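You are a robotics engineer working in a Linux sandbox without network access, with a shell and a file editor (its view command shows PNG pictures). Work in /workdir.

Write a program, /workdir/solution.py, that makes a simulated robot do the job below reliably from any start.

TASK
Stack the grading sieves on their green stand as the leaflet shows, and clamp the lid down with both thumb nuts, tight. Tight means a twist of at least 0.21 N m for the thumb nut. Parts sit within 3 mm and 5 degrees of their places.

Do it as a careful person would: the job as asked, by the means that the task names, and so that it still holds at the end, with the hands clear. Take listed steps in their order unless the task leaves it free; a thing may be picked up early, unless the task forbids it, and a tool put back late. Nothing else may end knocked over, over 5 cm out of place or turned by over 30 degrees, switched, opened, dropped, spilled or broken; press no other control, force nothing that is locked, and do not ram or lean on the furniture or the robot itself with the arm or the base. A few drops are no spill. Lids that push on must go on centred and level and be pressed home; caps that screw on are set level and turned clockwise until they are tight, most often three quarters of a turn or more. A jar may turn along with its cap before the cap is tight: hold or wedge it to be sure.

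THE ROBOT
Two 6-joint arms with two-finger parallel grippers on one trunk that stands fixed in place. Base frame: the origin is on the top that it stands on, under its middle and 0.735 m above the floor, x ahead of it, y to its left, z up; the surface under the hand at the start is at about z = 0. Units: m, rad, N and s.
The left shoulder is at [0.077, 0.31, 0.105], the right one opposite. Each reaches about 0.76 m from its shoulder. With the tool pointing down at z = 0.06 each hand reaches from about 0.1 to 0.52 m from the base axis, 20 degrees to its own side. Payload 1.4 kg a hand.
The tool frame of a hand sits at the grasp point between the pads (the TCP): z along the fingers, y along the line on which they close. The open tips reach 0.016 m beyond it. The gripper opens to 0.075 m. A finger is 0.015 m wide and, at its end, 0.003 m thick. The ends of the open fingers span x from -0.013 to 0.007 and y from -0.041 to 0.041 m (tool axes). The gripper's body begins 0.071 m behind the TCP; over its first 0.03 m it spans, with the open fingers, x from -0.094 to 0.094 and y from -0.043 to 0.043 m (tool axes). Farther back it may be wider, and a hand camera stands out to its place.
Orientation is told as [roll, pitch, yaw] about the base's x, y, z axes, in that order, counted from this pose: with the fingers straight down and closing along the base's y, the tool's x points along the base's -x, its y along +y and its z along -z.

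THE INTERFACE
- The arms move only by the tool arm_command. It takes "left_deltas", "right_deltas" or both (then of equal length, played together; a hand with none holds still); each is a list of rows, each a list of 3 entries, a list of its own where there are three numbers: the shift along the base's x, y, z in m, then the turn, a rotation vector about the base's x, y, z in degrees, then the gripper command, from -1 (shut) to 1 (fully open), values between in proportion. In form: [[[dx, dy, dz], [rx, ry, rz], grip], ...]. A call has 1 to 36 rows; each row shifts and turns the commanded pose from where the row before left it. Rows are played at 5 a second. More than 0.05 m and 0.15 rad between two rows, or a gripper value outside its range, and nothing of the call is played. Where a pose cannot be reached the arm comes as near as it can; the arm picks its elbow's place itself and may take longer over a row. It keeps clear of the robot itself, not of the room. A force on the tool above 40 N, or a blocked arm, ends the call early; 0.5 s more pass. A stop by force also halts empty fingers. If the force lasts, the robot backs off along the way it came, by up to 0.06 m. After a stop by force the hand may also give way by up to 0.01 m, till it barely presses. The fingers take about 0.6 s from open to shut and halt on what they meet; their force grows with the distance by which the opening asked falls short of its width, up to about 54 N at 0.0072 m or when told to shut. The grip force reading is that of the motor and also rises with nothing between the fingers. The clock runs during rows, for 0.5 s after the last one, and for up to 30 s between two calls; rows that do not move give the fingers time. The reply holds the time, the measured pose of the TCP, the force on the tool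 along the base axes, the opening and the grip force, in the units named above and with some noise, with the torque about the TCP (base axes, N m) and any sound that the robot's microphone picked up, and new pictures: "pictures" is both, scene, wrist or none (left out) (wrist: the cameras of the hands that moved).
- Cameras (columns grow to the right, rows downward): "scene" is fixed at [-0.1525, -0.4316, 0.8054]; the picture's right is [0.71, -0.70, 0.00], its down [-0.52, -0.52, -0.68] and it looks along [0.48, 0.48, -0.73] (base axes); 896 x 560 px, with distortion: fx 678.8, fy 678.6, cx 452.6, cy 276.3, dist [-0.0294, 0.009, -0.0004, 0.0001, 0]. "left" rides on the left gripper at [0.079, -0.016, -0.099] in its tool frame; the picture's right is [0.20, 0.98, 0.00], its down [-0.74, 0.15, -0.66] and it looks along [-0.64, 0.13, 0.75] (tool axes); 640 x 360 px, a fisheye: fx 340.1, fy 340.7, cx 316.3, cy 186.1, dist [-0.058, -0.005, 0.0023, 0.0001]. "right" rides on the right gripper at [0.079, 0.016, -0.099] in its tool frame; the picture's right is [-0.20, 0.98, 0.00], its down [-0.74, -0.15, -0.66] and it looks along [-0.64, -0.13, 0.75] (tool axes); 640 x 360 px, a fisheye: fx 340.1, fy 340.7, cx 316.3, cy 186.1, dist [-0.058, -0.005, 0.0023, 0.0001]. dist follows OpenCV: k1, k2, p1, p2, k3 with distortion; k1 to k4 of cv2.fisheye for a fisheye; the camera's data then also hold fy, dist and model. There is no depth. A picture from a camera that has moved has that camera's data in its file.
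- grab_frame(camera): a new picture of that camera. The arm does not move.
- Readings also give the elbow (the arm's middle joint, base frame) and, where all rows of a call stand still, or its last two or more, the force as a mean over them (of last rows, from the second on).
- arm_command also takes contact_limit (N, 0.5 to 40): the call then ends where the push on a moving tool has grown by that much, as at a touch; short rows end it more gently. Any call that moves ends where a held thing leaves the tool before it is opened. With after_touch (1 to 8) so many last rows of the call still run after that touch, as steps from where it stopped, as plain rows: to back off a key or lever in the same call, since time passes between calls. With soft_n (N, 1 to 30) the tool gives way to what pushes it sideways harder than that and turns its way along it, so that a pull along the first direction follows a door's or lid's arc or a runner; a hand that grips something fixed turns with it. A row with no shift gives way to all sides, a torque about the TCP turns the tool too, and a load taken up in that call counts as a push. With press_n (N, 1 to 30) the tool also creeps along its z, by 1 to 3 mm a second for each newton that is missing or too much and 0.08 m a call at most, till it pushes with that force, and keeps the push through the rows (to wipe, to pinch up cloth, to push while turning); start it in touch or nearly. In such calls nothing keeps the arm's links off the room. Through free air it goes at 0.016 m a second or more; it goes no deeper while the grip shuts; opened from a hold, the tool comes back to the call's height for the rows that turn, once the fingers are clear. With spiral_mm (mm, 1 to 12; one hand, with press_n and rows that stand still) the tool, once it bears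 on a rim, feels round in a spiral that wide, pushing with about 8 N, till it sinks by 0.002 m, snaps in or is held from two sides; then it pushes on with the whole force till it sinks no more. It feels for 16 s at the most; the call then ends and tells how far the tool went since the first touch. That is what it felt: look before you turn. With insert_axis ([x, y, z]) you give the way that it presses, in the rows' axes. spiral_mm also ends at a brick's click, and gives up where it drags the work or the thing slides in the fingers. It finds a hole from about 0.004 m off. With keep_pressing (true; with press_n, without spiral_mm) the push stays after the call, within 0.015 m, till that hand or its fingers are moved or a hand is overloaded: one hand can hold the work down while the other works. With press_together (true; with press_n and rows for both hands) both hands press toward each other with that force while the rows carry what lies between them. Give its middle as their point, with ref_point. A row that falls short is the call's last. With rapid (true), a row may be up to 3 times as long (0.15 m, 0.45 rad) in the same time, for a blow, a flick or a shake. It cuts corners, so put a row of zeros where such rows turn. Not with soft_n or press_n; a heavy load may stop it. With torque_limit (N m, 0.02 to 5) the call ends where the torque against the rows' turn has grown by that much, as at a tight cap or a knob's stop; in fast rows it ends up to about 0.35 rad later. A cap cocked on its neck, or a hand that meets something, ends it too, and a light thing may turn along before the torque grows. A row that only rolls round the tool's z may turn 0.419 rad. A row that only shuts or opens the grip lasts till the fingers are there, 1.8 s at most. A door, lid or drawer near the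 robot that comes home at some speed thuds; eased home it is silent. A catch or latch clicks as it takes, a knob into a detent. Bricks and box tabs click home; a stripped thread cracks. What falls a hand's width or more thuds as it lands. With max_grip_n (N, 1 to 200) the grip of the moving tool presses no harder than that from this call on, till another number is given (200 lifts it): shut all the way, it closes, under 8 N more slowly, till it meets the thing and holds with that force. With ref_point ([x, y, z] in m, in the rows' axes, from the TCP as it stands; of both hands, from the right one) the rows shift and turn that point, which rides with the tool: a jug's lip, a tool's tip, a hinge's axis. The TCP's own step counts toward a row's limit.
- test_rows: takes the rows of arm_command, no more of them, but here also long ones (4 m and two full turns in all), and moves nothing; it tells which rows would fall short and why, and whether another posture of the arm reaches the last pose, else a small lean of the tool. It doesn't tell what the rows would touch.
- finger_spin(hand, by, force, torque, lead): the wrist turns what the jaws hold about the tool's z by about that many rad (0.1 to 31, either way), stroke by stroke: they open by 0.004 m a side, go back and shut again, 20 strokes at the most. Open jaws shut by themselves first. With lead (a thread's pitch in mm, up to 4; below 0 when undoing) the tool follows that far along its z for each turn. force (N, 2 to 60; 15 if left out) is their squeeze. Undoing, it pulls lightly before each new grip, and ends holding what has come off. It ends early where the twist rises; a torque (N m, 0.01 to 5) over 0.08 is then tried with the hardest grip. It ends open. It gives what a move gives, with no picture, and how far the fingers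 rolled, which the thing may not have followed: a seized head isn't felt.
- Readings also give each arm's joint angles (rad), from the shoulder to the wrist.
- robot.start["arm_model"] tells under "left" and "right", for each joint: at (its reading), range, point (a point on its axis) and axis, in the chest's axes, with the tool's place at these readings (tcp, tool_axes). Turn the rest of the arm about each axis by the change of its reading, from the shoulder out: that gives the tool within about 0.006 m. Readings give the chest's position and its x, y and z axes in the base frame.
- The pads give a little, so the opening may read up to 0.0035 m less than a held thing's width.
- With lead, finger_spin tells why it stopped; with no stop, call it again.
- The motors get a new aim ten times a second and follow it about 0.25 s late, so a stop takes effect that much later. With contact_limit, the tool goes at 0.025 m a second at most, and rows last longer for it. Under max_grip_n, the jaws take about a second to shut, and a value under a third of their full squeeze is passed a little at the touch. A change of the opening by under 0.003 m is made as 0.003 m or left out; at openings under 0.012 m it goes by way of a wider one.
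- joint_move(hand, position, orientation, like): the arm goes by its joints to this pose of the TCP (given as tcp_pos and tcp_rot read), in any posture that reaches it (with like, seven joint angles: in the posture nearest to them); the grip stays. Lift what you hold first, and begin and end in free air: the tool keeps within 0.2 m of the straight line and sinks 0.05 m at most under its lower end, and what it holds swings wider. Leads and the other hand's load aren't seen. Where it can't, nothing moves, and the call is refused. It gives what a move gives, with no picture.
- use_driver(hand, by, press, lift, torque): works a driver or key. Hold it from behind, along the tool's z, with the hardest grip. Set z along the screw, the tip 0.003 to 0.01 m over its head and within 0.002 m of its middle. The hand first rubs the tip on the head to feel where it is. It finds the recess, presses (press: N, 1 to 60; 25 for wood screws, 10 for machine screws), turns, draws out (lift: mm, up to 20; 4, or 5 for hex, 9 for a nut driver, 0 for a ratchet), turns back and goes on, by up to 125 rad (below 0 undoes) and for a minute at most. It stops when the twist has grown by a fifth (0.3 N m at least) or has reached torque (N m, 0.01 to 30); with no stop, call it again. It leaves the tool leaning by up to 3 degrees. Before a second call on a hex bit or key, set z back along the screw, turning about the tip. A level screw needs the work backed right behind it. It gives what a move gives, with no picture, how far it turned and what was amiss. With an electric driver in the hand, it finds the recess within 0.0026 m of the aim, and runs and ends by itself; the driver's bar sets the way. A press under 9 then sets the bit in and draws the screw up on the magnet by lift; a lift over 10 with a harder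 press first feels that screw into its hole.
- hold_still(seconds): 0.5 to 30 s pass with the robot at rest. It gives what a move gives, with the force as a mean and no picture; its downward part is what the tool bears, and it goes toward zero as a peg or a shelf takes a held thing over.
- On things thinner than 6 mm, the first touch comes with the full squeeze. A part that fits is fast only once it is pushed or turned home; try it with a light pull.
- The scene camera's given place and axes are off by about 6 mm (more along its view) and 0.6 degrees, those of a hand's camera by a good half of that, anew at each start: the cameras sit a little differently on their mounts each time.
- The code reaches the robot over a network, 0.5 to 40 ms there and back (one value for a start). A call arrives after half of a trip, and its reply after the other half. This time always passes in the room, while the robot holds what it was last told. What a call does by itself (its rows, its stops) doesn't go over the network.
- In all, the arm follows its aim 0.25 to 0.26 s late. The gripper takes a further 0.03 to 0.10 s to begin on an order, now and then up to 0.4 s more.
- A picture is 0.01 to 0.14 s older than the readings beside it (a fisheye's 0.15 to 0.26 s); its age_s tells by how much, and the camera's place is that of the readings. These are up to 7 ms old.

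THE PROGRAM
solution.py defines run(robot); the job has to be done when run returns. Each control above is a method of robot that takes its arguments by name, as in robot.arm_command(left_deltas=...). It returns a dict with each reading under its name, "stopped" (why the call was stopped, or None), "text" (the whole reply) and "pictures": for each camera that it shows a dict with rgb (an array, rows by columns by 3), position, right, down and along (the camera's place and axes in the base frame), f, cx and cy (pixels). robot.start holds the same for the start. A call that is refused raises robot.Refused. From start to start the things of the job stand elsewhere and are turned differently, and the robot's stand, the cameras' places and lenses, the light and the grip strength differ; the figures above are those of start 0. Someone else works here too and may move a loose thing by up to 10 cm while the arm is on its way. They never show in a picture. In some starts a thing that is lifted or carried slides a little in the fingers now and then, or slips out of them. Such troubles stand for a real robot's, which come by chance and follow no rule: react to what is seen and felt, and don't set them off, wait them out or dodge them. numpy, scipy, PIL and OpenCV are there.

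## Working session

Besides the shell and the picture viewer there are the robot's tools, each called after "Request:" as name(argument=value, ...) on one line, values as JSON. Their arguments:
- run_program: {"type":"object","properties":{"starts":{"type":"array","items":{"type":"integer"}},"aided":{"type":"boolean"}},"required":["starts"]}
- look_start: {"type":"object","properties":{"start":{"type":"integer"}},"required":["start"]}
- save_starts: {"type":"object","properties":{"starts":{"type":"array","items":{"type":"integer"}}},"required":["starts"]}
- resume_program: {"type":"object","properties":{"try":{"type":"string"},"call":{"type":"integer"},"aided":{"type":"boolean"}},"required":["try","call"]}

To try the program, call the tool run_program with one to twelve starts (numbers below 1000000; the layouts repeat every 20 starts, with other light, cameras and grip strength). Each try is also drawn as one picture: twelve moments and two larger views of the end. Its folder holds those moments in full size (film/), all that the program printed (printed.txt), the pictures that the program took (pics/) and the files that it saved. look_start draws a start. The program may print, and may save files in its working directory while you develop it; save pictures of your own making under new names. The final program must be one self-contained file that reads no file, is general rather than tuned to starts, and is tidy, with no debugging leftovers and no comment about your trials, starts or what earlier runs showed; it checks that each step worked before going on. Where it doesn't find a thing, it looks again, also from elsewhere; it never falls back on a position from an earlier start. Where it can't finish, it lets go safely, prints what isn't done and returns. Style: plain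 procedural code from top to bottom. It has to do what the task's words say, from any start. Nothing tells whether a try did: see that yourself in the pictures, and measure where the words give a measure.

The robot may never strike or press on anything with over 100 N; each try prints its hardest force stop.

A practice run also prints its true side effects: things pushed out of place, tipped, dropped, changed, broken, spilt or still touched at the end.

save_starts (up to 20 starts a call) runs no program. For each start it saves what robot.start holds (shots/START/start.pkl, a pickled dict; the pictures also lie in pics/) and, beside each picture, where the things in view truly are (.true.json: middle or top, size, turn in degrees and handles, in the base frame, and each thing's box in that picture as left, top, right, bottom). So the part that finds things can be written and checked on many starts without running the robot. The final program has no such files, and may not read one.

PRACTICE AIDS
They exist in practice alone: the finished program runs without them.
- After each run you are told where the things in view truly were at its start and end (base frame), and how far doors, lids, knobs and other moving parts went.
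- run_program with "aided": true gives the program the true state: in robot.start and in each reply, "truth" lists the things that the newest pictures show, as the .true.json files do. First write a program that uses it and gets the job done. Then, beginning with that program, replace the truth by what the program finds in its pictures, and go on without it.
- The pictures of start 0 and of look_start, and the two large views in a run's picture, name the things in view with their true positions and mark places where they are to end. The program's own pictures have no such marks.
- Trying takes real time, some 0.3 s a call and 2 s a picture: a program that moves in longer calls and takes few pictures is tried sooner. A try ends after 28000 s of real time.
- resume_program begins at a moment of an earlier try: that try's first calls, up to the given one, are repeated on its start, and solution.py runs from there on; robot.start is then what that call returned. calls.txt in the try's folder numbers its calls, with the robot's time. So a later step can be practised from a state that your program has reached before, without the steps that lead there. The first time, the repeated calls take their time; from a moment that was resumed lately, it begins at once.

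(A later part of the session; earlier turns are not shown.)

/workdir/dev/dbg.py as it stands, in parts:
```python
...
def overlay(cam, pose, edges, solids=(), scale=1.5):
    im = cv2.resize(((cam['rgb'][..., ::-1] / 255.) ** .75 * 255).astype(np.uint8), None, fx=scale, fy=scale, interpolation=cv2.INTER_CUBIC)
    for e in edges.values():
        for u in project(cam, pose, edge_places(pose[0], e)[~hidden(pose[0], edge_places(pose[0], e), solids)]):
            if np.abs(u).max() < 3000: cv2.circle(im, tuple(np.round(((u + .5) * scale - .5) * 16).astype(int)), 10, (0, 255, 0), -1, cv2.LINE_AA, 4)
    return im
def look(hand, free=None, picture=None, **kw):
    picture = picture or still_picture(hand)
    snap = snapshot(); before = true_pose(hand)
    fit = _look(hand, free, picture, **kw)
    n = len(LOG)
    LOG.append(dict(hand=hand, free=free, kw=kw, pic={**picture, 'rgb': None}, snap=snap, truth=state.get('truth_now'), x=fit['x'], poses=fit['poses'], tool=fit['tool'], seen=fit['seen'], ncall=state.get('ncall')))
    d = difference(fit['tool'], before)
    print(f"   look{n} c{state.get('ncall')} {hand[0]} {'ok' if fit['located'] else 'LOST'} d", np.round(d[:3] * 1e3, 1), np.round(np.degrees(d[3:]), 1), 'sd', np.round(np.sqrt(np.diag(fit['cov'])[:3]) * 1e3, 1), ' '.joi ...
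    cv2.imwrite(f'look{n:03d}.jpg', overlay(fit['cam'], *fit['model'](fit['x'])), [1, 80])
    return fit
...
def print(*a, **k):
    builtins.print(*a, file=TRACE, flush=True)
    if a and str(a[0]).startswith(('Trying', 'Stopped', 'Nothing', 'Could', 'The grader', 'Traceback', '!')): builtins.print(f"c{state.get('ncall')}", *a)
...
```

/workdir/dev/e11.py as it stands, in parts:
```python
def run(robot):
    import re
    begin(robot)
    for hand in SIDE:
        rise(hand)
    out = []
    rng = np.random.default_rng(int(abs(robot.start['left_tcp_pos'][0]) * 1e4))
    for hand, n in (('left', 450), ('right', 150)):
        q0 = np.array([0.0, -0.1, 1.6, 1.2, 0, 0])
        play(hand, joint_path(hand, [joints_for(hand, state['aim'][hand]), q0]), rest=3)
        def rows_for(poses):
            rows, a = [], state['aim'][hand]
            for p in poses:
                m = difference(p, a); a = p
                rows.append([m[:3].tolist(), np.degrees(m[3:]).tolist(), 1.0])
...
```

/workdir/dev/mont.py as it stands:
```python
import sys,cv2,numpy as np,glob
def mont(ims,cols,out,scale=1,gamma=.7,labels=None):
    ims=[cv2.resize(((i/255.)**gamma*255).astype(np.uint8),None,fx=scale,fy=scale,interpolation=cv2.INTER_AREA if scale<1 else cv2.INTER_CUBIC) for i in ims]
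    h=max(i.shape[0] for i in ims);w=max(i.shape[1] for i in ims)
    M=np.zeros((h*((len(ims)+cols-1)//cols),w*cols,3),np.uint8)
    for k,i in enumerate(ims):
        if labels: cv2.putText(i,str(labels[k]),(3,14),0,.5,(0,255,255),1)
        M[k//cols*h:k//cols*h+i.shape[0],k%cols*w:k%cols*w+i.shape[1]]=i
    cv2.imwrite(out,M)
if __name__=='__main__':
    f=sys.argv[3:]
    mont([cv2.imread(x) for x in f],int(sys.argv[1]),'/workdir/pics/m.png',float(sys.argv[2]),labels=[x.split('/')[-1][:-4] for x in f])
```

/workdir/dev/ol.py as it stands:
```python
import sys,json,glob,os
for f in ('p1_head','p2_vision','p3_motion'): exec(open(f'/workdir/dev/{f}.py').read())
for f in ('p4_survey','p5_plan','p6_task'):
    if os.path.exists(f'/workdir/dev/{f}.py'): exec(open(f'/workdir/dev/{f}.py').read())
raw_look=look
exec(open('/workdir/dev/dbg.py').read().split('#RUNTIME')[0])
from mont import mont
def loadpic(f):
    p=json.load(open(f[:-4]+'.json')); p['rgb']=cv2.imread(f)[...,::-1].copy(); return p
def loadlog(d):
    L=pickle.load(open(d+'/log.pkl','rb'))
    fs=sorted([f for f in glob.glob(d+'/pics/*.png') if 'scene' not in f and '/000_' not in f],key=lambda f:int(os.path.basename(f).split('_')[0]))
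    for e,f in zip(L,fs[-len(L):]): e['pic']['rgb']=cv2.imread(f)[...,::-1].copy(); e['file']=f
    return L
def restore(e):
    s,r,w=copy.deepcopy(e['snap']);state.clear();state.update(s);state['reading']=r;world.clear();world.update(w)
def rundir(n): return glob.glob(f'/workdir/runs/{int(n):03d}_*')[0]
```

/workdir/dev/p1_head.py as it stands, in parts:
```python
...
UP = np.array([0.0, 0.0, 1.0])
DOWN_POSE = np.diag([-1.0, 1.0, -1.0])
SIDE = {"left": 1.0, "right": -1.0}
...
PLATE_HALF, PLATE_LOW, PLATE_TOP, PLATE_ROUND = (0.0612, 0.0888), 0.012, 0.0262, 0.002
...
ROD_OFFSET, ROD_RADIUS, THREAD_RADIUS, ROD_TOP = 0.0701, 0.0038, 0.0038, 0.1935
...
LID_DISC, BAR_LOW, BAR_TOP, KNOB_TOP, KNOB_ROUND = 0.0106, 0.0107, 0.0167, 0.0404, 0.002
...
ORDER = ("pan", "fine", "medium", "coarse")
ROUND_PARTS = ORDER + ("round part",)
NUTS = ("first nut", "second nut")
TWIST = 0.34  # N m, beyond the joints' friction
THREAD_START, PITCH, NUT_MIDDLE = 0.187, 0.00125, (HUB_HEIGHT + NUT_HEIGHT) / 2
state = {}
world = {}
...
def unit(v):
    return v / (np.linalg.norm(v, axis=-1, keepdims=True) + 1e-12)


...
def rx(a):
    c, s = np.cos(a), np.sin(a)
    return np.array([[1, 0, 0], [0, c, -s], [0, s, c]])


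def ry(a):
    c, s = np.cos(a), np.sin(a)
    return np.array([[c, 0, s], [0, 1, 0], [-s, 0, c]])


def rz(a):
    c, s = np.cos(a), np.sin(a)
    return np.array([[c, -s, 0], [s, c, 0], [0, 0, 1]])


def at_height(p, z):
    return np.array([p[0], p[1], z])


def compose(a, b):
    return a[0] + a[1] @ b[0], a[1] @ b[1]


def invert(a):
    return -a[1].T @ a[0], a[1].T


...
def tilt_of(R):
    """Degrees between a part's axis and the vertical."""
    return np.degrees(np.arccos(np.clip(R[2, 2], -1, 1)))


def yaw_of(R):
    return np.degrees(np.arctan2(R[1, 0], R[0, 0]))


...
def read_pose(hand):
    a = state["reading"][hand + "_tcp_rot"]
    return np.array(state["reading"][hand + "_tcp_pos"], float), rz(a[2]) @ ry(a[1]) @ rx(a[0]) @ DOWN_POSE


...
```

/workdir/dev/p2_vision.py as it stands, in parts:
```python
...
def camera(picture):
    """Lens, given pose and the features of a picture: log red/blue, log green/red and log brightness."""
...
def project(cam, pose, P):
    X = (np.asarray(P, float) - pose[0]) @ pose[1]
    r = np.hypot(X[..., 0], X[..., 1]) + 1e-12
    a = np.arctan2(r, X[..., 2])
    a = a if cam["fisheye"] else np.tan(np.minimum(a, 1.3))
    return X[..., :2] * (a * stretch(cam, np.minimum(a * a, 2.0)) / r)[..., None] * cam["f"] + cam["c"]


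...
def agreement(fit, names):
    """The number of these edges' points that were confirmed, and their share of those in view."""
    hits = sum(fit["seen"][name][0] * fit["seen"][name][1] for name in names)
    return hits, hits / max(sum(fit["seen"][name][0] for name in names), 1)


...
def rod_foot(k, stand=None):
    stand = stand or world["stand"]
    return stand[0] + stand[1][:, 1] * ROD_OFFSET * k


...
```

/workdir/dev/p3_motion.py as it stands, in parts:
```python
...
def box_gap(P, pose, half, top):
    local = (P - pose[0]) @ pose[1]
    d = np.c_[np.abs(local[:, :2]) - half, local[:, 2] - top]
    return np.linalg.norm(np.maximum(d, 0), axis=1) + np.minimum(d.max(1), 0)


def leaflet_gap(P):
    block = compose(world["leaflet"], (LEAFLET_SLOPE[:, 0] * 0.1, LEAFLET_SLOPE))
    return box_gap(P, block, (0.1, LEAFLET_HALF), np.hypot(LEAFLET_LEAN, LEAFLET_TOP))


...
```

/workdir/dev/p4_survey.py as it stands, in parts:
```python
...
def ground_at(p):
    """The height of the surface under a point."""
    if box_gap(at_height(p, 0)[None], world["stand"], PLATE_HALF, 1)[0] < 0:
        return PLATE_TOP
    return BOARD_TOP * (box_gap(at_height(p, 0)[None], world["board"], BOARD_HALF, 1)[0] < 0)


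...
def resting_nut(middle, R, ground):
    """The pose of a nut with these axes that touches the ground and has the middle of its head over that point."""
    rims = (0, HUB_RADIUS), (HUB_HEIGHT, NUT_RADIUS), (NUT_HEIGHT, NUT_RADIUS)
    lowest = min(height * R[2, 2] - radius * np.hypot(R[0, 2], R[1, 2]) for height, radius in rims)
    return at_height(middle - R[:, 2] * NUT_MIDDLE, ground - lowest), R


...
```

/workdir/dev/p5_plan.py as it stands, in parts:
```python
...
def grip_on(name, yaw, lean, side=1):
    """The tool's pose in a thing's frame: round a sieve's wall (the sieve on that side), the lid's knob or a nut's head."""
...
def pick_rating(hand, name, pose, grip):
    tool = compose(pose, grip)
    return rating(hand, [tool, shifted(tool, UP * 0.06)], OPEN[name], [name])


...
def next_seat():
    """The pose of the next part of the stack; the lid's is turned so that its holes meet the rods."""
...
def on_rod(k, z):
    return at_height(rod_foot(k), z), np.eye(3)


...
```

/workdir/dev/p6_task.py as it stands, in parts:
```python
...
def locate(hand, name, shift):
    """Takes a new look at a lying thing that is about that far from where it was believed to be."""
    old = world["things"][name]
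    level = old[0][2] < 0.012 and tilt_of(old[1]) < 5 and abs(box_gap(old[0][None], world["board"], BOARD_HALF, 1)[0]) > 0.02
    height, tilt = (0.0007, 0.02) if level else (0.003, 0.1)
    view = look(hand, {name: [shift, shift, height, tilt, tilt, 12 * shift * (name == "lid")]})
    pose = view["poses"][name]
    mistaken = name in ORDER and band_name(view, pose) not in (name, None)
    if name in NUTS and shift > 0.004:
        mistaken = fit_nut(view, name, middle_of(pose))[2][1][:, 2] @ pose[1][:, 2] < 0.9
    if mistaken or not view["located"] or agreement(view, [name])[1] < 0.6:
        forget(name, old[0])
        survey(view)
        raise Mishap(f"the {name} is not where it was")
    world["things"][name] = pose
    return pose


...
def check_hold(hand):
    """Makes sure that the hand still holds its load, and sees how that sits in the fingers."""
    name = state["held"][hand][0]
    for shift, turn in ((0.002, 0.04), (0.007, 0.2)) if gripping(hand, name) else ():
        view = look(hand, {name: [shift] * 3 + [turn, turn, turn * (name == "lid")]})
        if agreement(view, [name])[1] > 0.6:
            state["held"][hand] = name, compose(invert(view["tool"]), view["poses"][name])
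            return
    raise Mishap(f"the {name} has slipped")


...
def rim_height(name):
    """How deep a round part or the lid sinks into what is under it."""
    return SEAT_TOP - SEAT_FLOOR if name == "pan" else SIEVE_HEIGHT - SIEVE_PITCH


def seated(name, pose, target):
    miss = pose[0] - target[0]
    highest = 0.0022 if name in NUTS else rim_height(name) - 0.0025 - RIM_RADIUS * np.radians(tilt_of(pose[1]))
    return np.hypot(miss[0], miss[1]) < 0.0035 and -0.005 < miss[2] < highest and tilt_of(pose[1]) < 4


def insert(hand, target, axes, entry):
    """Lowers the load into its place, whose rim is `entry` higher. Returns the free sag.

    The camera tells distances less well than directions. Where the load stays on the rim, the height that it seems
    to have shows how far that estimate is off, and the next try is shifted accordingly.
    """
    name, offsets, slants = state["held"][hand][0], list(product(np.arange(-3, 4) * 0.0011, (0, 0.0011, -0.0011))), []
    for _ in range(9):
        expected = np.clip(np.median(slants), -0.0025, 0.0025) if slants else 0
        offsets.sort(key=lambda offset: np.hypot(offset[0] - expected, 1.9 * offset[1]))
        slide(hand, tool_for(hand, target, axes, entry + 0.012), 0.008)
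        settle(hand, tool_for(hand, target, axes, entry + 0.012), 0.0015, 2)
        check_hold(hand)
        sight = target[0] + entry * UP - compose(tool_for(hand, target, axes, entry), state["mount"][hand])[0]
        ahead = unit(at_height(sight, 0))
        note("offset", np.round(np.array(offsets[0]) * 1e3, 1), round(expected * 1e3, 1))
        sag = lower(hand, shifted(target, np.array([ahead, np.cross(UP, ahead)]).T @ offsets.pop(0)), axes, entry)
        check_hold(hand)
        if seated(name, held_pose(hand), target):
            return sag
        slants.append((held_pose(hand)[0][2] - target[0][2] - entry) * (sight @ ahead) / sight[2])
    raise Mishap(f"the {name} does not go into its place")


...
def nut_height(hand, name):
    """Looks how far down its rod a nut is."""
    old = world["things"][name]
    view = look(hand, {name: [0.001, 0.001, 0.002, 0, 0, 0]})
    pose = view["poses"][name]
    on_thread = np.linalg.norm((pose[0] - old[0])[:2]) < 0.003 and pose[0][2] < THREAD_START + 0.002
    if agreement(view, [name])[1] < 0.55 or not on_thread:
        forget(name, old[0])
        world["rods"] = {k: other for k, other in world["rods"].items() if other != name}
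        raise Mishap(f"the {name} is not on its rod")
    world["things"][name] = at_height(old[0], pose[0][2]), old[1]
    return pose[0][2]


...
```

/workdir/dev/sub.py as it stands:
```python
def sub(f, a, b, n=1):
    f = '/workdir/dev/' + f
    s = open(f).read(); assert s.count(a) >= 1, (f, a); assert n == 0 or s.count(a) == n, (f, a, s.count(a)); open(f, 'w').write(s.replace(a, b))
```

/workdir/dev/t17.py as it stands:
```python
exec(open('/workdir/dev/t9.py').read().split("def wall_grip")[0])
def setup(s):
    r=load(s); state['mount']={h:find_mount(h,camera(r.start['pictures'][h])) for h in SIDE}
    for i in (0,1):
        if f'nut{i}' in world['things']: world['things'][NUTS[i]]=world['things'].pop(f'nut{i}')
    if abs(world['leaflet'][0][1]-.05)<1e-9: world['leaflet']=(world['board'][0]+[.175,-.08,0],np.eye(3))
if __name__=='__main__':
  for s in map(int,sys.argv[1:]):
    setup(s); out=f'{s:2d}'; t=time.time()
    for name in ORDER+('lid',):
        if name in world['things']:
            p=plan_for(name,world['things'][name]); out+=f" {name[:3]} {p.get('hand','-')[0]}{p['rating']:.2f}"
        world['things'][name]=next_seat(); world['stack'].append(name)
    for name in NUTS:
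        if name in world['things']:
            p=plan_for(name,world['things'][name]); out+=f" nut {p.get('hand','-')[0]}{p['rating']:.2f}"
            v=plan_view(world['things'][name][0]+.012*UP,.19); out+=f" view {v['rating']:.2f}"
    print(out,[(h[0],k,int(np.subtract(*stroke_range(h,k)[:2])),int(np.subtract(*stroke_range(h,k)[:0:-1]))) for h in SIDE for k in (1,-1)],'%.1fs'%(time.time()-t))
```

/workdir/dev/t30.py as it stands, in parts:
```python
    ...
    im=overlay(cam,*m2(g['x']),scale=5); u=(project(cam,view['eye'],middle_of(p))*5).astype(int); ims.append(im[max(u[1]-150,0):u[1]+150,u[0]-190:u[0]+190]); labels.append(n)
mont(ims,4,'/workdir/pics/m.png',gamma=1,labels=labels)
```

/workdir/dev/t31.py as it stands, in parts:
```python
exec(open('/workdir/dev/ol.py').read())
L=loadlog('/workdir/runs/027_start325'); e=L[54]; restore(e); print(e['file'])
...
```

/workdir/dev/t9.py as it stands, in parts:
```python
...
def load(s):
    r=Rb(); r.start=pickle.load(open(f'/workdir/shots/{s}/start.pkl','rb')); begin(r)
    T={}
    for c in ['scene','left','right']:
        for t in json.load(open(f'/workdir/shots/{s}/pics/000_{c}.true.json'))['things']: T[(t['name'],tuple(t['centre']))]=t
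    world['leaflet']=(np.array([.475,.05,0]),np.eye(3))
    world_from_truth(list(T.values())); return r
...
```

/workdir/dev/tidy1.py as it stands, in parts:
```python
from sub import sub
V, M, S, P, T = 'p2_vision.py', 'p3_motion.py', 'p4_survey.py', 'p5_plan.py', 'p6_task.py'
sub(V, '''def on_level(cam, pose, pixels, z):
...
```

```bash
cd /workdir/dev && cat > t32.py <<'E'
exec(open('/workdir/dev/ol.py').read())
L=loadlog('/workdir/runs/030_start409'); e=L[46]; restore(e); hand='left'
given=compose(invert(read_pose(hand)),camera(e['pic'])['pose'])
fs=sorted(glob.glob('/workdir/runs/029_start409/pics/*_left.png'),key=lambda f:int(os.path.basename(f).split('_')[0]))
def setread(p):
    pose=compose(camera(p)['pose'],invert(given))
    state['reading']['left_tcp_pos']=pose[0]; state['reading']['left_tcp_rot']=Rotation.from_matrix(pose[1]@DOWN_POSE).as_euler('xyz')
name='first nut'; rod=rod_foot(-1); ims=[]
for f in fs:
    n=int(os.path.basename(f).split('_')[0])
    if not int(sys.argv[1])<=n<=int(sys.argv[2]): continue
    p=loadpic(f); setread(p)
    v=raw_look(hand,{name:[.002]*3+[.04,.04,0]},p)
    state['held'][hand]=name,compose(invert(v['tool']),v['poses'][name])
    pose=v['poses'][name]; a=unit(at_height(rod-v['eye'][0],0)); d=pose[0]-rod
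    print(n,'ahead %.1f side %.1f h %.1f'%(d@a*1e3,d@np.cross(UP,a)*1e3,(pose[0][2]-THREAD_START)*1e3),'tilt %.1f'%tilt_of(pose[1]),'read',np.round(read_pose(hand)[0]*1e3,1),' '.join(f'{k}:{a}/{b:.2f}' for k,(a,b) in v['seen'].items() if a>20))
    u=project(v['cam'],v['eye'],pose[0]).astype(int)*4
    im=overlay(v['cam'],*v['model'](v['x']),scale=4)[u[1]-200:u[1]+230,u[0]-200:u[0]+200].copy(); cv2.putText(im,str(n),(5,20),0,.7,(0,255,255),2); ims.append(im)
ims=ims[1::2][:6]
while len(ims)%3: ims.append(ims[0]*0)
cv2.imwrite('/workdir/pics/m.png',np.vstack([np.hstack(ims[i:i+3]) for i in range(0,len(ims),3)]))
E
python3 t32.py 306 490
```

```text
306 ahead -0.8 side -1.1 h 24.0 tilt 1.2 read [338.1 -16.4 230.9] board:58/0.91 rods:35/0.60 tips:26/0.38 coarse:22/0.82 lid:214/0.87 first nut:65/0.95
321 ahead -2.2 side -0.5 h 5.1 tilt 1.5 read [337.7 -15.6 212. ] board:60/0.90 rods:50/0.62 tips:26/0.31 coarse:42/0.88 lid:209/0.86 first nut:65/0.88
327 ahead -1.6 side -1.9 h 18.4 tilt 0.2 read [338.4 -16.2 225.8] board:61/0.90 rods:38/0.63 tips:27/0.56 coarse:33/0.88 lid:213/0.85 first nut:65/0.94
336 ahead 0.5 side -0.4 h 5.1 tilt 1.6 read [340.5 -15.1 211.9] board:59/0.92 rods:47/0.68 tips:26/0.58 coarse:40/0.88 lid:210/0.88 first nut:65/0.91
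342 ahead -0.3 side -0.8 h 19.4 tilt 0.6 read [338.8 -15.6 226.7] board:60/0.90 rods:37/0.62 tips:27/0.59 coarse:31/0.90 lid:211/0.84 first nut:66/0.94
362 ahead 1.1 side -0.5 h 5.1 tilt 1.6 read [340.8 -15.5 211.9] board:59/0.92 rods:45/0.64 tips:26/0.50 coarse:40/0.88 lid:212/0.89 first nut:64/0.89
367 ahead -2.0 side -1.0 h 18.7 tilt 0.3 read [337.6 -15.3 226. ] board:60/0.92 rods:40/0.70 tips:27/0.56 coarse:33/0.91 lid:213/0.88 first nut:66/0.94
378 ahead -0.6 side -0.4 h 5.0 tilt 1.7 read [339.3 -15.  211.9] board:59/0.92 rods:48/0.67 tips:27/0.44 coarse:42/0.88 lid:210/0.86 first nut:64/0.89
383 ahead -1.4 side -0.5 h 17.1 tilt 0.2 read [338.  -15.6 224.4] board:62/0.90 rods:40/0.62 tips:27/0.56 coarse:33/0.91 lid:213/0.91 first nut:66/0.94
393 ahead 1.4 side 0.2 h 4.8 tilt 1.5 read [341.7 -15.  211.3] board:59/0.92 rods:47/0.72 tips:26/0.54 coarse:40/0.88 lid:210/0.84 first nut:67/0.91
397 ahead -1.6 side 0.6 h 18.2 tilt 0.7 read [338.3 -14.2 225.8] board:61/0.92 rods:40/0.65 tips:27/0.52 coarse:32/0.91 lid:212/0.88 first nut:66/0.92
409 ahead 0.2 side -1.0 h 5.3 tilt 1.6 read [339.5 -16.4 212.2] board:59/0.92 rods:47/0.64 tips:27/0.56 coarse:40/0.88 lid:210/0.86 first nut:65/0.85
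413 ahead -1.4 side -0.7 h 18.3 tilt 0.1 read [337.4 -15.7 225.8] board:62/0.90 rods:38/0.68 tips:27/0.52 coarse:32/0.91 lid:213/0.87 first nut:67/0.93
426 ahead 2.3 side 0.0 h -0.8 tilt 0.5 read [341.6 -15.9 206.2] board:60/0.92 rods:48/0.65 tips:24/0.58 coarse:44/0.91 lid:206/0.85 first nut:65/0.86
432 ahead -5.5 side -0.5 h 19.1 tilt 0.8 read [334.  -14.3 226.4] board:61/0.90 rods:41/0.83 tips:28/0.57 coarse:34/0.88 lid:212/0.85 first nut:64/0.91
450 ahead 2.7 side 0.0 h -0.8 tilt 0.4 read [341.4 -16.3 206.2] board:59/0.92 rods:46/0.74 tips:24/0.62 coarse:45/0.87 lid:207/0.87 first nut:64/0.86
455 ahead -3.5 side -0.8 h 18.1 tilt 1.2 read [334.8 -15.  225.4] board:52/0.90 rods:39/0.85 tips:28/0.54 coarse:34/0.85 lid:209/0.85 first nut:66/0.86
468 ahead -0.9 side 0.3 h 4.8 tilt 1.6 read [337.8 -13.9 211.8] board:59/0.90 rods:48/0.88 tips:28/0.64 coarse:44/0.86 lid:209/0.87 first nut:64/0.84
472 ahead -304.9 side 27.1 h -117.8 tilt 1.0 read [267.9 277.4  89.4] board:109/0.97 plate:48/0.98 rods:34/0.88 pan:29/0.83 fine:28/0.75 medium:22/0.86 first nut:66/0.92
490 ahead -294.7 side 78.4 h -126.8 tilt 28.4 read [262.6 267.5  82.6] board:52/0.69 plate:69/0.51 rods:40/0.95 pan:33/1.00 fine:42/0.76 medium:34/0.94 coarse:25/0.72 first nut:68/0.04
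```

View /workdir/pics/m.png

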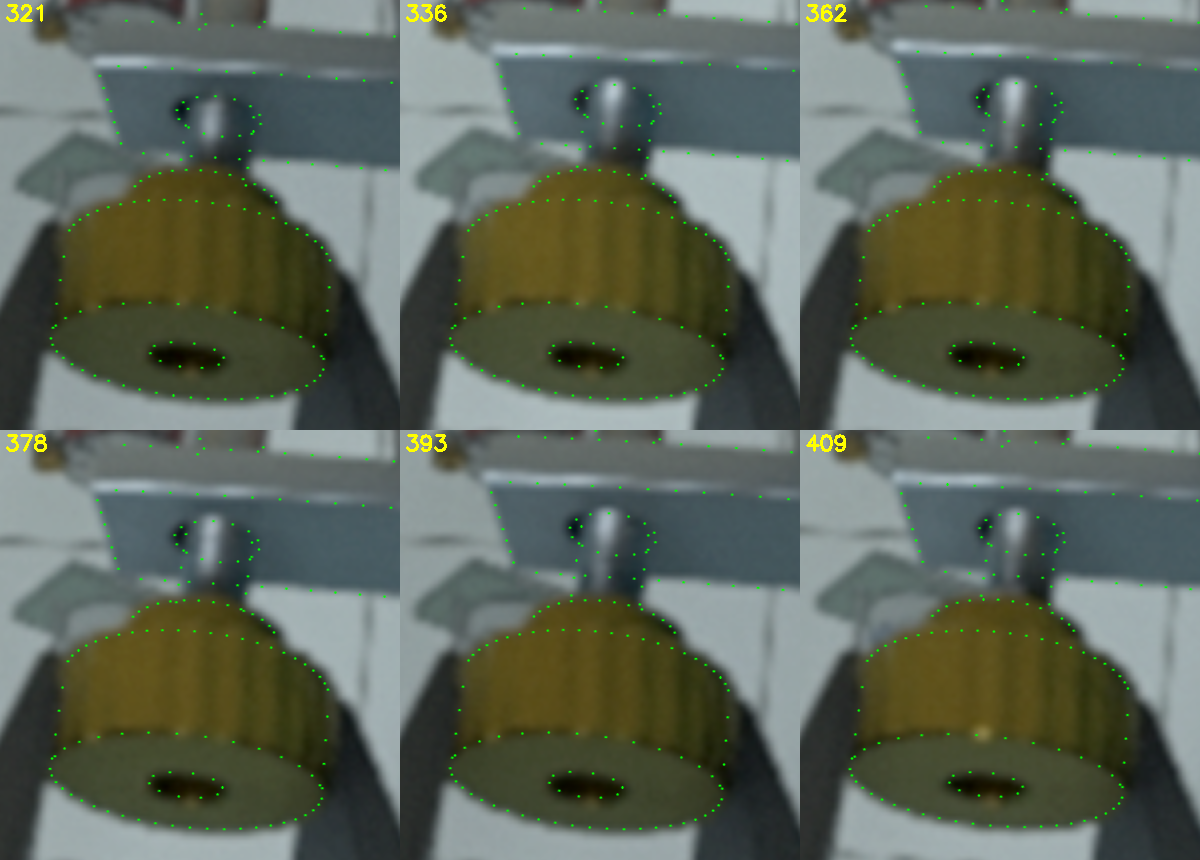

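```bash
cd /workdir/dev && cat > t33.py <<'E'
exec(open('/workdir/dev/ol.py').read())
rows={}
for d in sorted(glob.glob('/workdir/runs/02[2-9]_*')+glob.glob('/workdir/runs/03*_*')):
    try: L=pickle.load(open(d+'/log.pkl','rb'))
    except Exception: continue
    seq=[]
    for i,e in enumerate(L):
        restore(e); h=e['hand']; held=state['held'][h]
        if not held or 'stand' not in world: seq=[]; continue
        name=held[0]
        if name not in (e['free'] or {}): continue
        pose=e['poses'][name]
        if name in NUTS:
            k=1 if np.linalg.norm((rod_foot(1)-pose[0])[:2])<.03 else -1
            target=on_rod(k,THREAD_START); entry=ROD_TOP-THREAD_START
        else:
            target=next_seat(); entry=ROD_TOP-BAR_LOW-target[0][2] if name=='lid' else rim_height(name)
        m=pose[0]-target[0]
        if np.hypot(*m[:2])>.012 or m[2]>entry+.005: continue
        eye=compose(e['tool'],state['mount'][h])[0]; sight=target[0]+entry*UP-eye; a=unit(at_height(sight,0))
        seq.append((m@a*1e3,m@np.cross(UP,a)*1e3,m[2]*1e3,(m[2]-entry)*(sight@a)/sight[2]*1e3))
        if m[2]<(0.0022 if name in NUTS else 0.0035):
            rows.setdefault('nut' if name in NUTS else 'lid' if name=='lid' else 'pan' if name=='pan' else 'sieve',[]).append((d[-12:],h[0],seq)); seq=[]
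for k,v in rows.items():
    f=np.array([s[-1] for _,_,s in v]); n=[len(s) for _,_,s in v]
    print(k,len(v),'tries',np.bincount(n)[1:],'final ahead/side/h mean',f[:,:3].mean(0).round(1),'sd',f[:,:3].std(0).round(1),'min',f[:,:3].min(0).round(1),'max',f[:,:3].max(0).round(1))
    m=np.array([(s[0][3],np.median([t[3] for t in s[:-1]]),s[-1][0],s[-1][1],s[-1][2]) for _,_,s in v if len(s)>1])
    if len(m)>2:
        print('   slant->ahead fit',np.polyfit(m[:,1],m[:,2],1).round(2),'resid',np.std(m[:,2]-np.polyval(np.polyfit(m[:,1],m[:,2],1),m[:,1])).round(2))
        print('   ',' '.join('%.1f>%.1f'%(a,b) for a,b in sorted(m[:,1:3].tolist())))
E
python3 t33.py
```

```text
pan 47 tries [46  1] final ahead/side/h mean [-0.4  0.1  0.5] sd [0.7 0.5 0.4] min [-2.  -1.  -0.2] max [1.9 1.3 2.4]
sieve 143 tries [142   0   1] final ahead/side/h mean [0.5 0.4 0.8] sd [0.5 0.6 0.5] min [-1.  -0.8 -0.6] max [1.8 2.7 2.3]
lid 55 tries [47  8] final ahead/side/h mean [0.7 0.4 1.6] sd [0.5 0.5 0.8] min [-0.5 -0.6 -0.1] max [1.9 1.8 3.4]
   slant->ahead fit [-0.19 -0.63] resid 0.35
    -9.3>0.9 -9.0>1.4 -8.6>1.4 -8.5>1.2 -8.3>0.9 -7.9>0.1 -7.2>1.0 -6.8>0.7
nut 95 tries [69 17  6  2  0  0  1] final ahead/side/h mean [-0.   0.1  0.3] sd [1.2 0.3 0.6] min [-2.7 -0.6 -3.1] max [3.  1.4 2. ]
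   slant->ahead fit [ 0.7  -0.25] resid 0.8
    -3.0>-2.6 -2.0>-1.7 -1.7>-1.6 -1.7>-2.7 -1.5>-1.0 -1.5>-1.0 -1.4>-1.2 -1.2>-1.0 -1.1>-2.1 -1.0>-1.3 -0.7>-2.1 -0.7>-0.2 -0.2>-0.1 -0.2>-1.3 -0.1>0.4 0.6>1.1 0.6>0.2 1.1>1.5 1.3>1.1 1.4>1.3 1.5>0.3 1.8>1.9 2.3>2.7 2.6>1.6 3.7>3.0 6.8>2.4
```

```bash
cd /workdir/dev && cat > t34.py <<'E'
exec(open('/workdir/dev/ol.py').read())
import collections
rows=collections.defaultdict(list)
for d in sorted(glob.glob('/workdir/runs/02[5-9]_*')+glob.glob('/workdir/runs/03*_*')):
    try: L=pickle.load(open(d+'/log.pkl','rb'))
    except Exception: continue
    for i,e in enumerate(L):
        for name,sp in (e['free'] or {}).items():
            held=e['snap'][0]['held'][e['hand']]
            kind=('nut' if name in NUTS else name)+(' on rod' if sp[3]==0 else ' held' if held else ' stacked' if e['poses'][name][0][2]>.02 else ' lying')
            old=e['snap'][2]['things'].get(name)
            rows[kind].append((e['seen'][name][1],d[-12:],i,e['seen'][name][0],np.linalg.norm((old[0]-e['poses'][name][0])[:2])*1e3 if old else 0))
for k,v in sorted(rows.items()):
    v.sort(); a=np.array([r[0] for r in v])
    print(k,len(v),'pct 1/5/50',np.percentile(a,[1,5,50]).round(2),'| lowest',' '.join('%.2f(%s:%d)'%(r[0],r[1][:3]+r[1][-4:],r[2]) for r in v[:5]), '| max shift %.1f'%max(r[4] for r in v) if 'rod' in k else '')
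E
python3 t34.py
```

```text
coarse held 125 pct 1/5/50 [0.84 0.85 0.91] | lowest 0.83(027t332:33) 0.84(025t111:27) 0.84(025t111:28) 0.84(025t101:43) 0.84(027t326:28) 
coarse lying 53 pct 1/5/50 [0.13 0.54 0.92] | lowest 0.13(025t101:36) 0.13(025t109:25) 0.22(025t106:25) 0.76(025t111:25) 0.77(025t105:31) 
coarse stacked 25 pct 1/5/50 [0.81 0.82 0.87] | lowest 0.81(025t101:44) 0.81(027t330:36) 0.82(025t102:40) 0.83(030t409:32) 0.83(025t111:32) 
fine held 129 pct 1/5/50 [0.71 0.76 0.88] | lowest 0.68(030t409:14) 0.70(030t409:13) 0.72(025t102:22) 0.73(027t333:16) 0.75(025t103:13) 
fine lying 51 pct 1/5/50 [0.55 0.8  0.9 ] | lowest 0.32(027t332:10) 0.78(027t332:12) 0.78(025t109:9) 0.82(027t328:9) 0.82(025t108:11) 
fine stacked 25 pct 1/5/50 [0.75 0.77 0.86] | lowest 0.75(027t214:18) 0.77(030t409:16) 0.78(025t102:24) 0.81(027t337:43) 0.82(027t332:19) 
lid held 127 pct 1/5/50 [0.79 0.87 0.93] | lowest 0.65(027t326:38) 0.77(027t337:62) 0.85(025t102:43) 0.86(025t102:44) 0.86(027t329:37) 
lid lying 60 pct 1/5/50 [0.57 0.89 0.95] | lowest 0.13(025t105:40) 0.88(027t325:37) 0.89(027t214:38) 0.89(025t109:35) 0.90(027t214:36) 
lid stacked 25 pct 1/5/50 [0.84 0.86 0.91] | lowest 0.84(027t326:43) 0.86(027t214:44) 0.86(025t103:39) 0.87(025t111:40) 0.87(027t324:40) 
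medium held 125 pct 1/5/50 [0.7  0.76 0.88] | lowest 0.63(027t325:22) 0.69(025t111:23) 0.70(025t105:29) 0.75(025t101:34) 0.75(025t111:22) 
medium lying 52 pct 1/5/50 [0.77 0.8  0.88] | lowest 0.75(027t332:20) 0.78(027t325:16) 0.79(027t337:44) 0.80(027t324:17) 0.82(027t327:17) 
medium stacked 25 pct 1/5/50 [0.77 0.78 0.84] | lowest 0.77(027t325:23) 0.78(025t111:24) 0.79(025t102:32) 0.79(027t330:28) 0.81(025t101:35) 
nut held 282 pct 1/5/50 [0.74 0.82 0.94] | lowest 0.70(030t409:63) 0.73(025t102:61) 0.74(027t325:55) 0.74(025t107:93) 0.77(025t105:53) 
nut lying 120 pct 1/5/50 [0.74 0.8  0.95] | lowest 0.72(027t330:62) 0.74(025t108:63) 0.77(030t409:60) 0.78(025t101:54) 0.79(025t109:59) 
nut on rod 561 pct 1/5/50 [0.65 0.75 0.89] | lowest 0.59(030t409:50) 0.60(027t329:58) 0.63(027t331:53) 0.64(027t214:58) 0.64(025t111:49) | max shift 1.6
pan held 149 pct 1/5/50 [0.7  0.77 0.86] | lowest 0.69(027t337:27) 0.69(025t103:6) 0.71(025t103:4) 0.73(027t337:19) 0.73(025t103:5) 
pan lying 60 pct 1/5/50 [0.11 0.15 0.86] | lowest 0.08(025t104:2) 0.13(027t337:3) 0.15(025t107:4) 0.15(025t100:1) 0.19(025t108:1) 
pan stacked 25 pct 1/5/50 [0.77 0.85 0.9 ] | lowest 0.75(025t103:7) 0.85(025t111:8) 0.85(025t108:10) 0.86(025t101:19) 0.86(025t104:10) 
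```

```bash
cd /workdir/dev && cat > t35.py <<'E'
exec(open('/workdir/dev/ol.py').read())
# agreement of a nut on a rod that truly is bare: the other rod in the first nut's looks, and the bare rod under a hovering held nut
out=[];sig=[]
for d in sorted(glob.glob('/workdir/runs/027_*')+glob.glob('/workdir/runs/03*_*')):
    L=loadlog(d); n=0
    for i,e in enumerate(L):
        held=e['snap'][0]['held'][e['hand']]; w=e['snap'][2]
        if held and held[0] in NUTS and e['poses'][held[0]][0][2]>.208 and n<2:
            restore(e); k=1 if np.linalg.norm((rod_foot(1)-e['poses'][held[0]][0])[:2])<.03 else -1
            world['things']['ghost']=on_rod(k,THREAD_START); n+=1
            v=raw_look(e['hand'],{'ghost':[.001,.001,.002,0,0,0]},e['pic']); p=v['poses']['ghost']
            out.append((round(v['seen']['ghost'][1],2),v['seen']['ghost'][0],round((p[0][2]-THREAD_START)*1e3,1)))
print(sorted(out))
E
python3 t35.py
```

```text
[(0.02, 88, np.float64(0.3)), (0.02, 89, np.float64(-0.4)), (0.04, 92, np.float64(-0.5)), (0.05, 92, np.float64(-0.9)), (0.07, 87, np.float64(-0.1)), (0.07, 88, np.float64(0.4)), (0.07, 92, np.float64(-1.4)), (0.08, 84, np.float64(1.4)), (0.09, 92, np.float64(-1.8)), (0.09, 93, np.float64(0.3)), (0.1, 93, np.float64(-0.2)), (0.1, 93, np.float64(0.2)), (0.11, 92, np.float64(-0.2)), (0.12, 92, np.float64(0.5)), (0.13, 86, np.float64(-1.1)), (0.16, 86, np.float64(-0.5)), (0.17, 82, np.float64(-0.4)), (0.17, 86, np.float64(2.9)), (0.17, 87, np.float64(0.0)), (0.18, 91, np.float64(-0.9)), (0.19, 85, np.float64(3.1)), (0.19, 91, np.float64(-1.2)), (0.2, 86, np.float64(3.1)), (0.21, 85, np.float64(1.9)), (0.26, 84, np.float64(2.9))]
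```

```bash
cd /workdir/dev && python3 - <<'E'
from sub import sub
sub('p6_task.py','np.hypot(miss[0], miss[1]) < 0.0035 and','np.hypot(miss[0], miss[1]) < 0.0065 and')
sub('p6_task.py','list(product(np.arange(-3, 4) * 0.0011,','list(product(np.arange(-5, 6) * 0.0011,')
sub('p6_task.py','np.clip(np.median(slants), -0.0025, 0.0025)','np.clip(0.8 * np.median(slants), -0.0045, 0.0045)')
sub('p6_task.py','if agreement(view, [name])[1] < 0.55 or not on_thread:','if agreement(view, [name])[1] < 0.42 or not on_thread:')
sub('p6_task.py','if agreement(view, [name])[1] > 0.6:','if agreement(view, [name])[1] > 0.55:')
sub('p6_task.py','or agreement(view, [name])[1] < 0.6:','or agreement(view, [name])[1] < 0.55:')
E
cd /workdir; ls runs/029_start407/pics | grep png | sort -n | tail -62 | sed 's/.png//' | tr '\n' ' '
```

```text
357_left 362_left 365_left 368_left 371_left 379_left 386_left 392_left 398_left 402_left 406_left 410_left 420_scene 423_left 424_scene 427_left 431_left 432_scene 435_left 438_left 439_scene 442_left 443_scene 446_left 449_left 450_scene 453_left 454_scene 457_left 460_left 461_scene 465_left 468_left 471_left 475_left 489_left 492_left 509_left 513_left 517_left 530_left 533_left 547_left 551_left 555_left 561_left 564_left 569_left 580_left 584_left 588_left 591_left 594_left 597_left 606_left 612_left 620_left 627_left 631_left 640_left 667_left 697_left 
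```

```bash
cd /workdir; P=runs/029_start407/pics; python3 dev/mont.py 3 0.66 $P/410_left.png $P/423_left.png $P/427_left.png $P/431_left.png $P/435_left.png $P/442_left.png $P/457_left.png $P/468_left.png $P/471_left.png $P/475_left.png $P/489_left.png $P/492_left.png
```

```text
(no output)
```

View /workdir/pics/m.png

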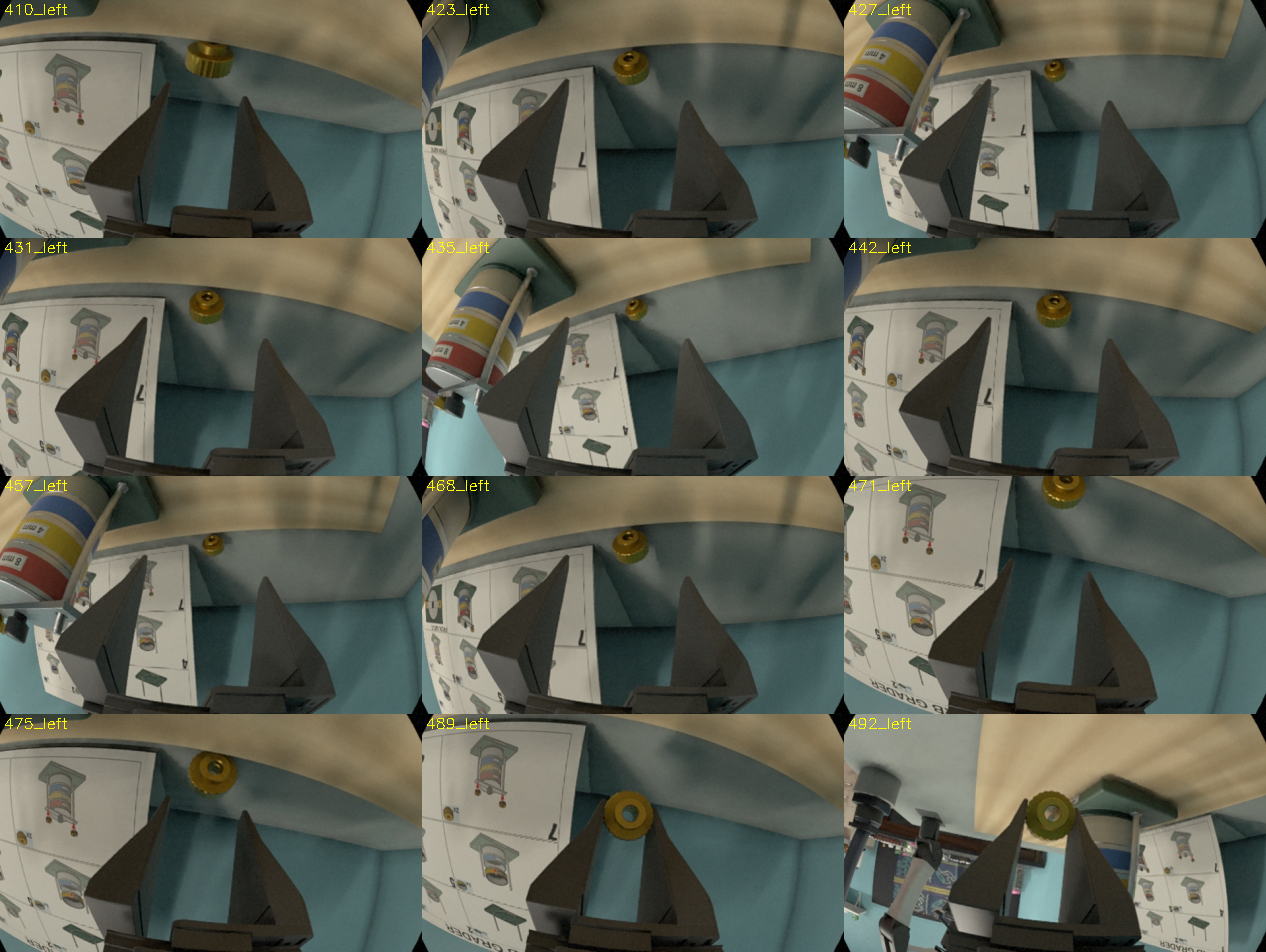

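```bash
cd /workdir/dev && sed -n 1,25p t9.py | cut -c1-220; cat > t36.py <<'E'
exec(open('/workdir/dev/t17.py').read().split("if __name__")[0])
setup(int(sys.argv[1]))
for name in ORDER+('lid',): world['things'][name]=next_seat(); world['stack'].append(name)
for n in NUTS: world['things'].pop(n,None)
print('stand',world['stand'][0],'leaflet',world['leaflet'][0],yaw_of(world['leaflet'][1]))
name=NUTS[0]; rng=np.random.default_rng(1)
def take(pose):
    world['things'][name]=pose
    return max(pick_rating(h,name,pose,grip_on(name,yaw,lean)) for h in SIDE for lean in range(-30,181,15) for yaw in range(-180,180,15))
xs=np.arange(0.12,0.73,0.06); ys=np.arange(0.6,-0.61,-0.1)
print('      '+'  '.join('%.2f'%x for x in xs))
for y in ys:
    row=''
    for x in xs:
        p=np.array([x,y,0.0]); c=''
        if leaflet_gap(at_height(p,.01)[None])[0]<.015 or box_gap(p[None],world['stand'],PLATE_HALF,1)[0]<.015: row+='####  '; continue
        for R in (np.eye(3),rx(np.pi),rz(rng.uniform(0,6.3))@ry(.88),rz(rng.uniform(0,6.3))@ry(np.pi/2)):
            r=take(resting_nut(p,R,ground_at(p))); c+='.' if r>.45 else 'o' if r>.35 else 'x' if r>.17 else 'X'
        row+=c+'  '
    print('%5.2f'%y,row,flush=True)
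E
time python3 t36.py 7
```

```text
exec(open('/workdir/dev/ol.py').read())
class Rb: pass
def load(s):
    r=Rb(); r.start=pickle.load(open(f'/workdir/shots/{s}/start.pkl','rb')); begin(r)
    T={}
    for c in ['scene','left','right']:
        for t in json.load(open(f'/workdir/shots/{s}/pics/000_{c}.true.json'))['things']: T[(t['name'],tuple(t['centre']))]=t
    world['leaflet']=(np.array([.475,.05,0]),np.eye(3))
    world_from_truth(list(T.values())); return r
def wall_grip(foot, yaw, lean, side):
    R = tool_rot(yaw, lean)
    return foot + UP * (SIEVE_HEIGHT - 0.004) - side * WALL_RADIUS * R[:, 1], R
if __name__=='__main__':
  for s in map(int,sys.argv[1:]):
    load(s); print('start',s,world['stand'][0])
    for n,name in enumerate(ORDER):
        seat=at_height(world['stand'][0],PLATE_TOP+n*SIEVE_PITCH)
        for hand in SIDE:
            out=[]
            for lean in (0,10,20,30,40):
                for side in (1,-1):
                    res=[]
                    for foot,up,gap in ((world['things'][name][0],.045,.04),(seat,.03,.02)):
                        best=(-1,0,0,0)
                        for yaw in range(-180,180,10):
stand [0.391 0.096 0.   ] leaflet [ 0.5245 -0.008   0.    ] 1.0000000000000013
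      0.12  0.18  0.24  0.30  0.36  0.42  0.48  0.54  0.60  0.66  0.72
 0.60 .X..  .X..  .X..  .X..  .X..  .X.X  .X..  .X.X  .X.X  XXXX  XXXX  
 0.50 .X..  .X.X  xX.x  xX.x  .X.x  .X.x  .X.x  .X.X  .X.o  .XoX  XXXX  
 0.40 .XXX  .XXX  .X..  .X..  .X..  .X..  .X..  .X.X  .XX.  .XoX  XXXX  
 0.30 XXXX  .Xx.  .X.X  .X.X  .X..  .X..  .X..  .X.o  .X.X  .X.x  XXXX  
 0.20 .X..  .X.x  .X..  .X.X  .XXX  .XXo  .XXX  ####  ####  ####  ####  
 0.10 .X..  .X.x  .X..  .X.x  ####  ####  XXXX  ####  ####  ####  ####  
 0.00 .X.x  .X.o  .X..  .X..  ####  ####  .X.X  ####  ####  ####  ####  
-0.10 .X..  .X.x  .X..  .X..  .X..  .X..  .X..  ####  ####  ####  ####  
-0.20 .X.X  .X.x  .X.o  .X..  .X..  .X..  .X..  ####  ####  ####  ####  
-0.30 XXXX  .XX.  .X..  .X..  .X..  .X..  .x..  .X.o  .X..  .XX.  XXXX  
-0.40 .XXX  .XXx  .X.X  .X..  .X.X  .X..  .X..  .X..  .X.X  .XXo  XXXX  
-0.50 .X..  .X..  .X..  .X.X  .X..  .X..  .X.X  .X..  .X..  .XXX  XXXX  
-0.60 .X.X  .X..  .X..  .X..  .X..  .X..  .X..  .XXX  .Xo.  XXXX  XXXX  
real	0m57.037s
user	0m56.759s
sys	0m0.106s
```

```bash
cd /workdir && grep -l "left the tool\|slipped" runs/0[12]*/printed.txt runs/03*/printed.txt | while read f; do d=$(dirname $f); echo "== $d"; grep -h "left the tool\|slipped" $f | cut -c1-110; [ -f $d/trace.txt ] && grep -B3 "STOP.*left the tool" $d/trace.txt | grep "^>>\|look" | sed 's/ok d.*|/|/' | cut -c1-100; done | head -90
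```

```text
== runs/023_start21
c183 Trying again: the left arm did not get there (stopped in row 5 (left hand): the held thing left the tool;
   look43 c174 l | lid [399.4 -72.7   8.6] tilt 0.7
   look44 c177 l | lid [399.5 -72.6   8.5] tilt 0.6
   look45 c182 l | lid [394.9 -65.8  60. ] tilt 1.7
== runs/023_start25
c57 Trying again: the left arm did not get there (stopped in row 6 (left hand): the held thing left the tool; 
>> pick c47 t78.4 fine
   look12 c49 l | fine [374.1 467.    8.9] tilt 0.3
   look13 c52 l | fine [375.  466.6   8.6] tilt 0.4
== runs/023_start28
c443 Trying again: the lid has slipped.
== runs/023_start30
c207 Trying again: the left arm did not get there (stopped in row 6 (left hand): the held thing left the tool;
>> pick c198 t293.3 first nut
   look41 c200 l | first nut [392.3 306.9   9.2] tilt 1.1
   look42 c203 l | first nut [392.4 307.2   9.1] tilt 1.1
== runs/023_start33
c275 Trying again: the second nut has slipped.
== runs/024_start31
c130 Trying again: the left arm did not get there (stopped in row 5 (left hand): the held thing left the tool;
>> pick c117 t176.7 coarse
   look25 c119 l | coarse [219.9 313.6   9. ] tilt 0.8
   look26 c122 l | coarse [219.7 314.4   9.1] tilt 0.4
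== runs/024_start47
c170 Trying again: the left arm did not get there (stopped in row 6 (left hand): the held thing left the tool;
>> pick c160 t242.6 lid
   look35 c162 l | lid [ 436.9 -101.     8.9] tilt 0.3
   look36 c166 l | lid [ 437.  -101.     8.9] tilt 0.4
== runs/026_start214
Trying again: the left arm did not get there (stopped in row 5 (left hand): the held thing left the tool; the 
== runs/026_start221
Trying again: the left arm did not get there (stopped in row 5 (left hand): the held thing left the tool; the 
== runs/026_start223
Trying again: the left arm did not get there (stopped in row 5 (left hand): the held thing left the tool; the 
== runs/027_start214
c164 Trying again: the left arm did not get there (stopped in row 6 (left hand): the held thing left the tool;
c303 Trying again: the left arm did not get there (stopped in row 5 (left hand): the held thing left the tool;
>> pick c150 t230.1 lid
   look35 c153 l | lid [ 438.5 -100.3    8.8] tilt 0.3
   look36 c156 l | lid [ 439.3 -100.3    8.9] tilt 0.4
>> pick c289 t467.1 second nut
   look65 c291 l | second nut [363.3 339.7   8.7] tilt 2.9
   look66 c295 l | second nut [363.5 339.9   9.1] tilt 2.3
== runs/027_start325
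c152 Trying again: the left arm did not get there (stopped in row 6 (left hand): the held thing left the tool;
c172 Trying again: the left arm did not get there (stopped in row 8 (left hand): the held thing left the tool;
c414 Trying again: the left arm did not get there (stopped in row 6 (left hand): the held thing left the tool;
   look32 c144 l | lid [386.  -69.5   8.7] tilt 0.1
   look33 c146 l | lid [385.9 -69.6   8.9] tilt 0.2
   look34 c151 l | lid [381.9 -65.8  61.1] tilt 1.5
   look36 c161 l | lid [406.  -88.    8.9] tilt 0.5
   look37 c165 l | lid [405.9 -88.    9. ] tilt 0.7
   look38 c171 l | lid [401.5 -82.3  61.7] tilt 1.4
>> run_down c409 t750.7 -1
   look89 c411 l | first nut [336.4  64.7 181.5] tilt 0.0
== runs/027_start333
c292 Trying again: the left arm did not get there (stopped in row 6 (left hand): the held thing left the tool;
>> pick c279 t474.1 second nut
   look65 c281 l | second nut [519.6 368.6  12.4] tilt 91.1
   look66 c284 l | second nut [519.3 368.6  13.9] tilt 91.5
== runs/029_start407
Trying again: the left arm did not get there (stopped in row 6 (left hand): the held thing left the tool; the 
Trying again: the left arm did not get there (stopped in row 5 (left hand): the held thing left the tool; the 
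```

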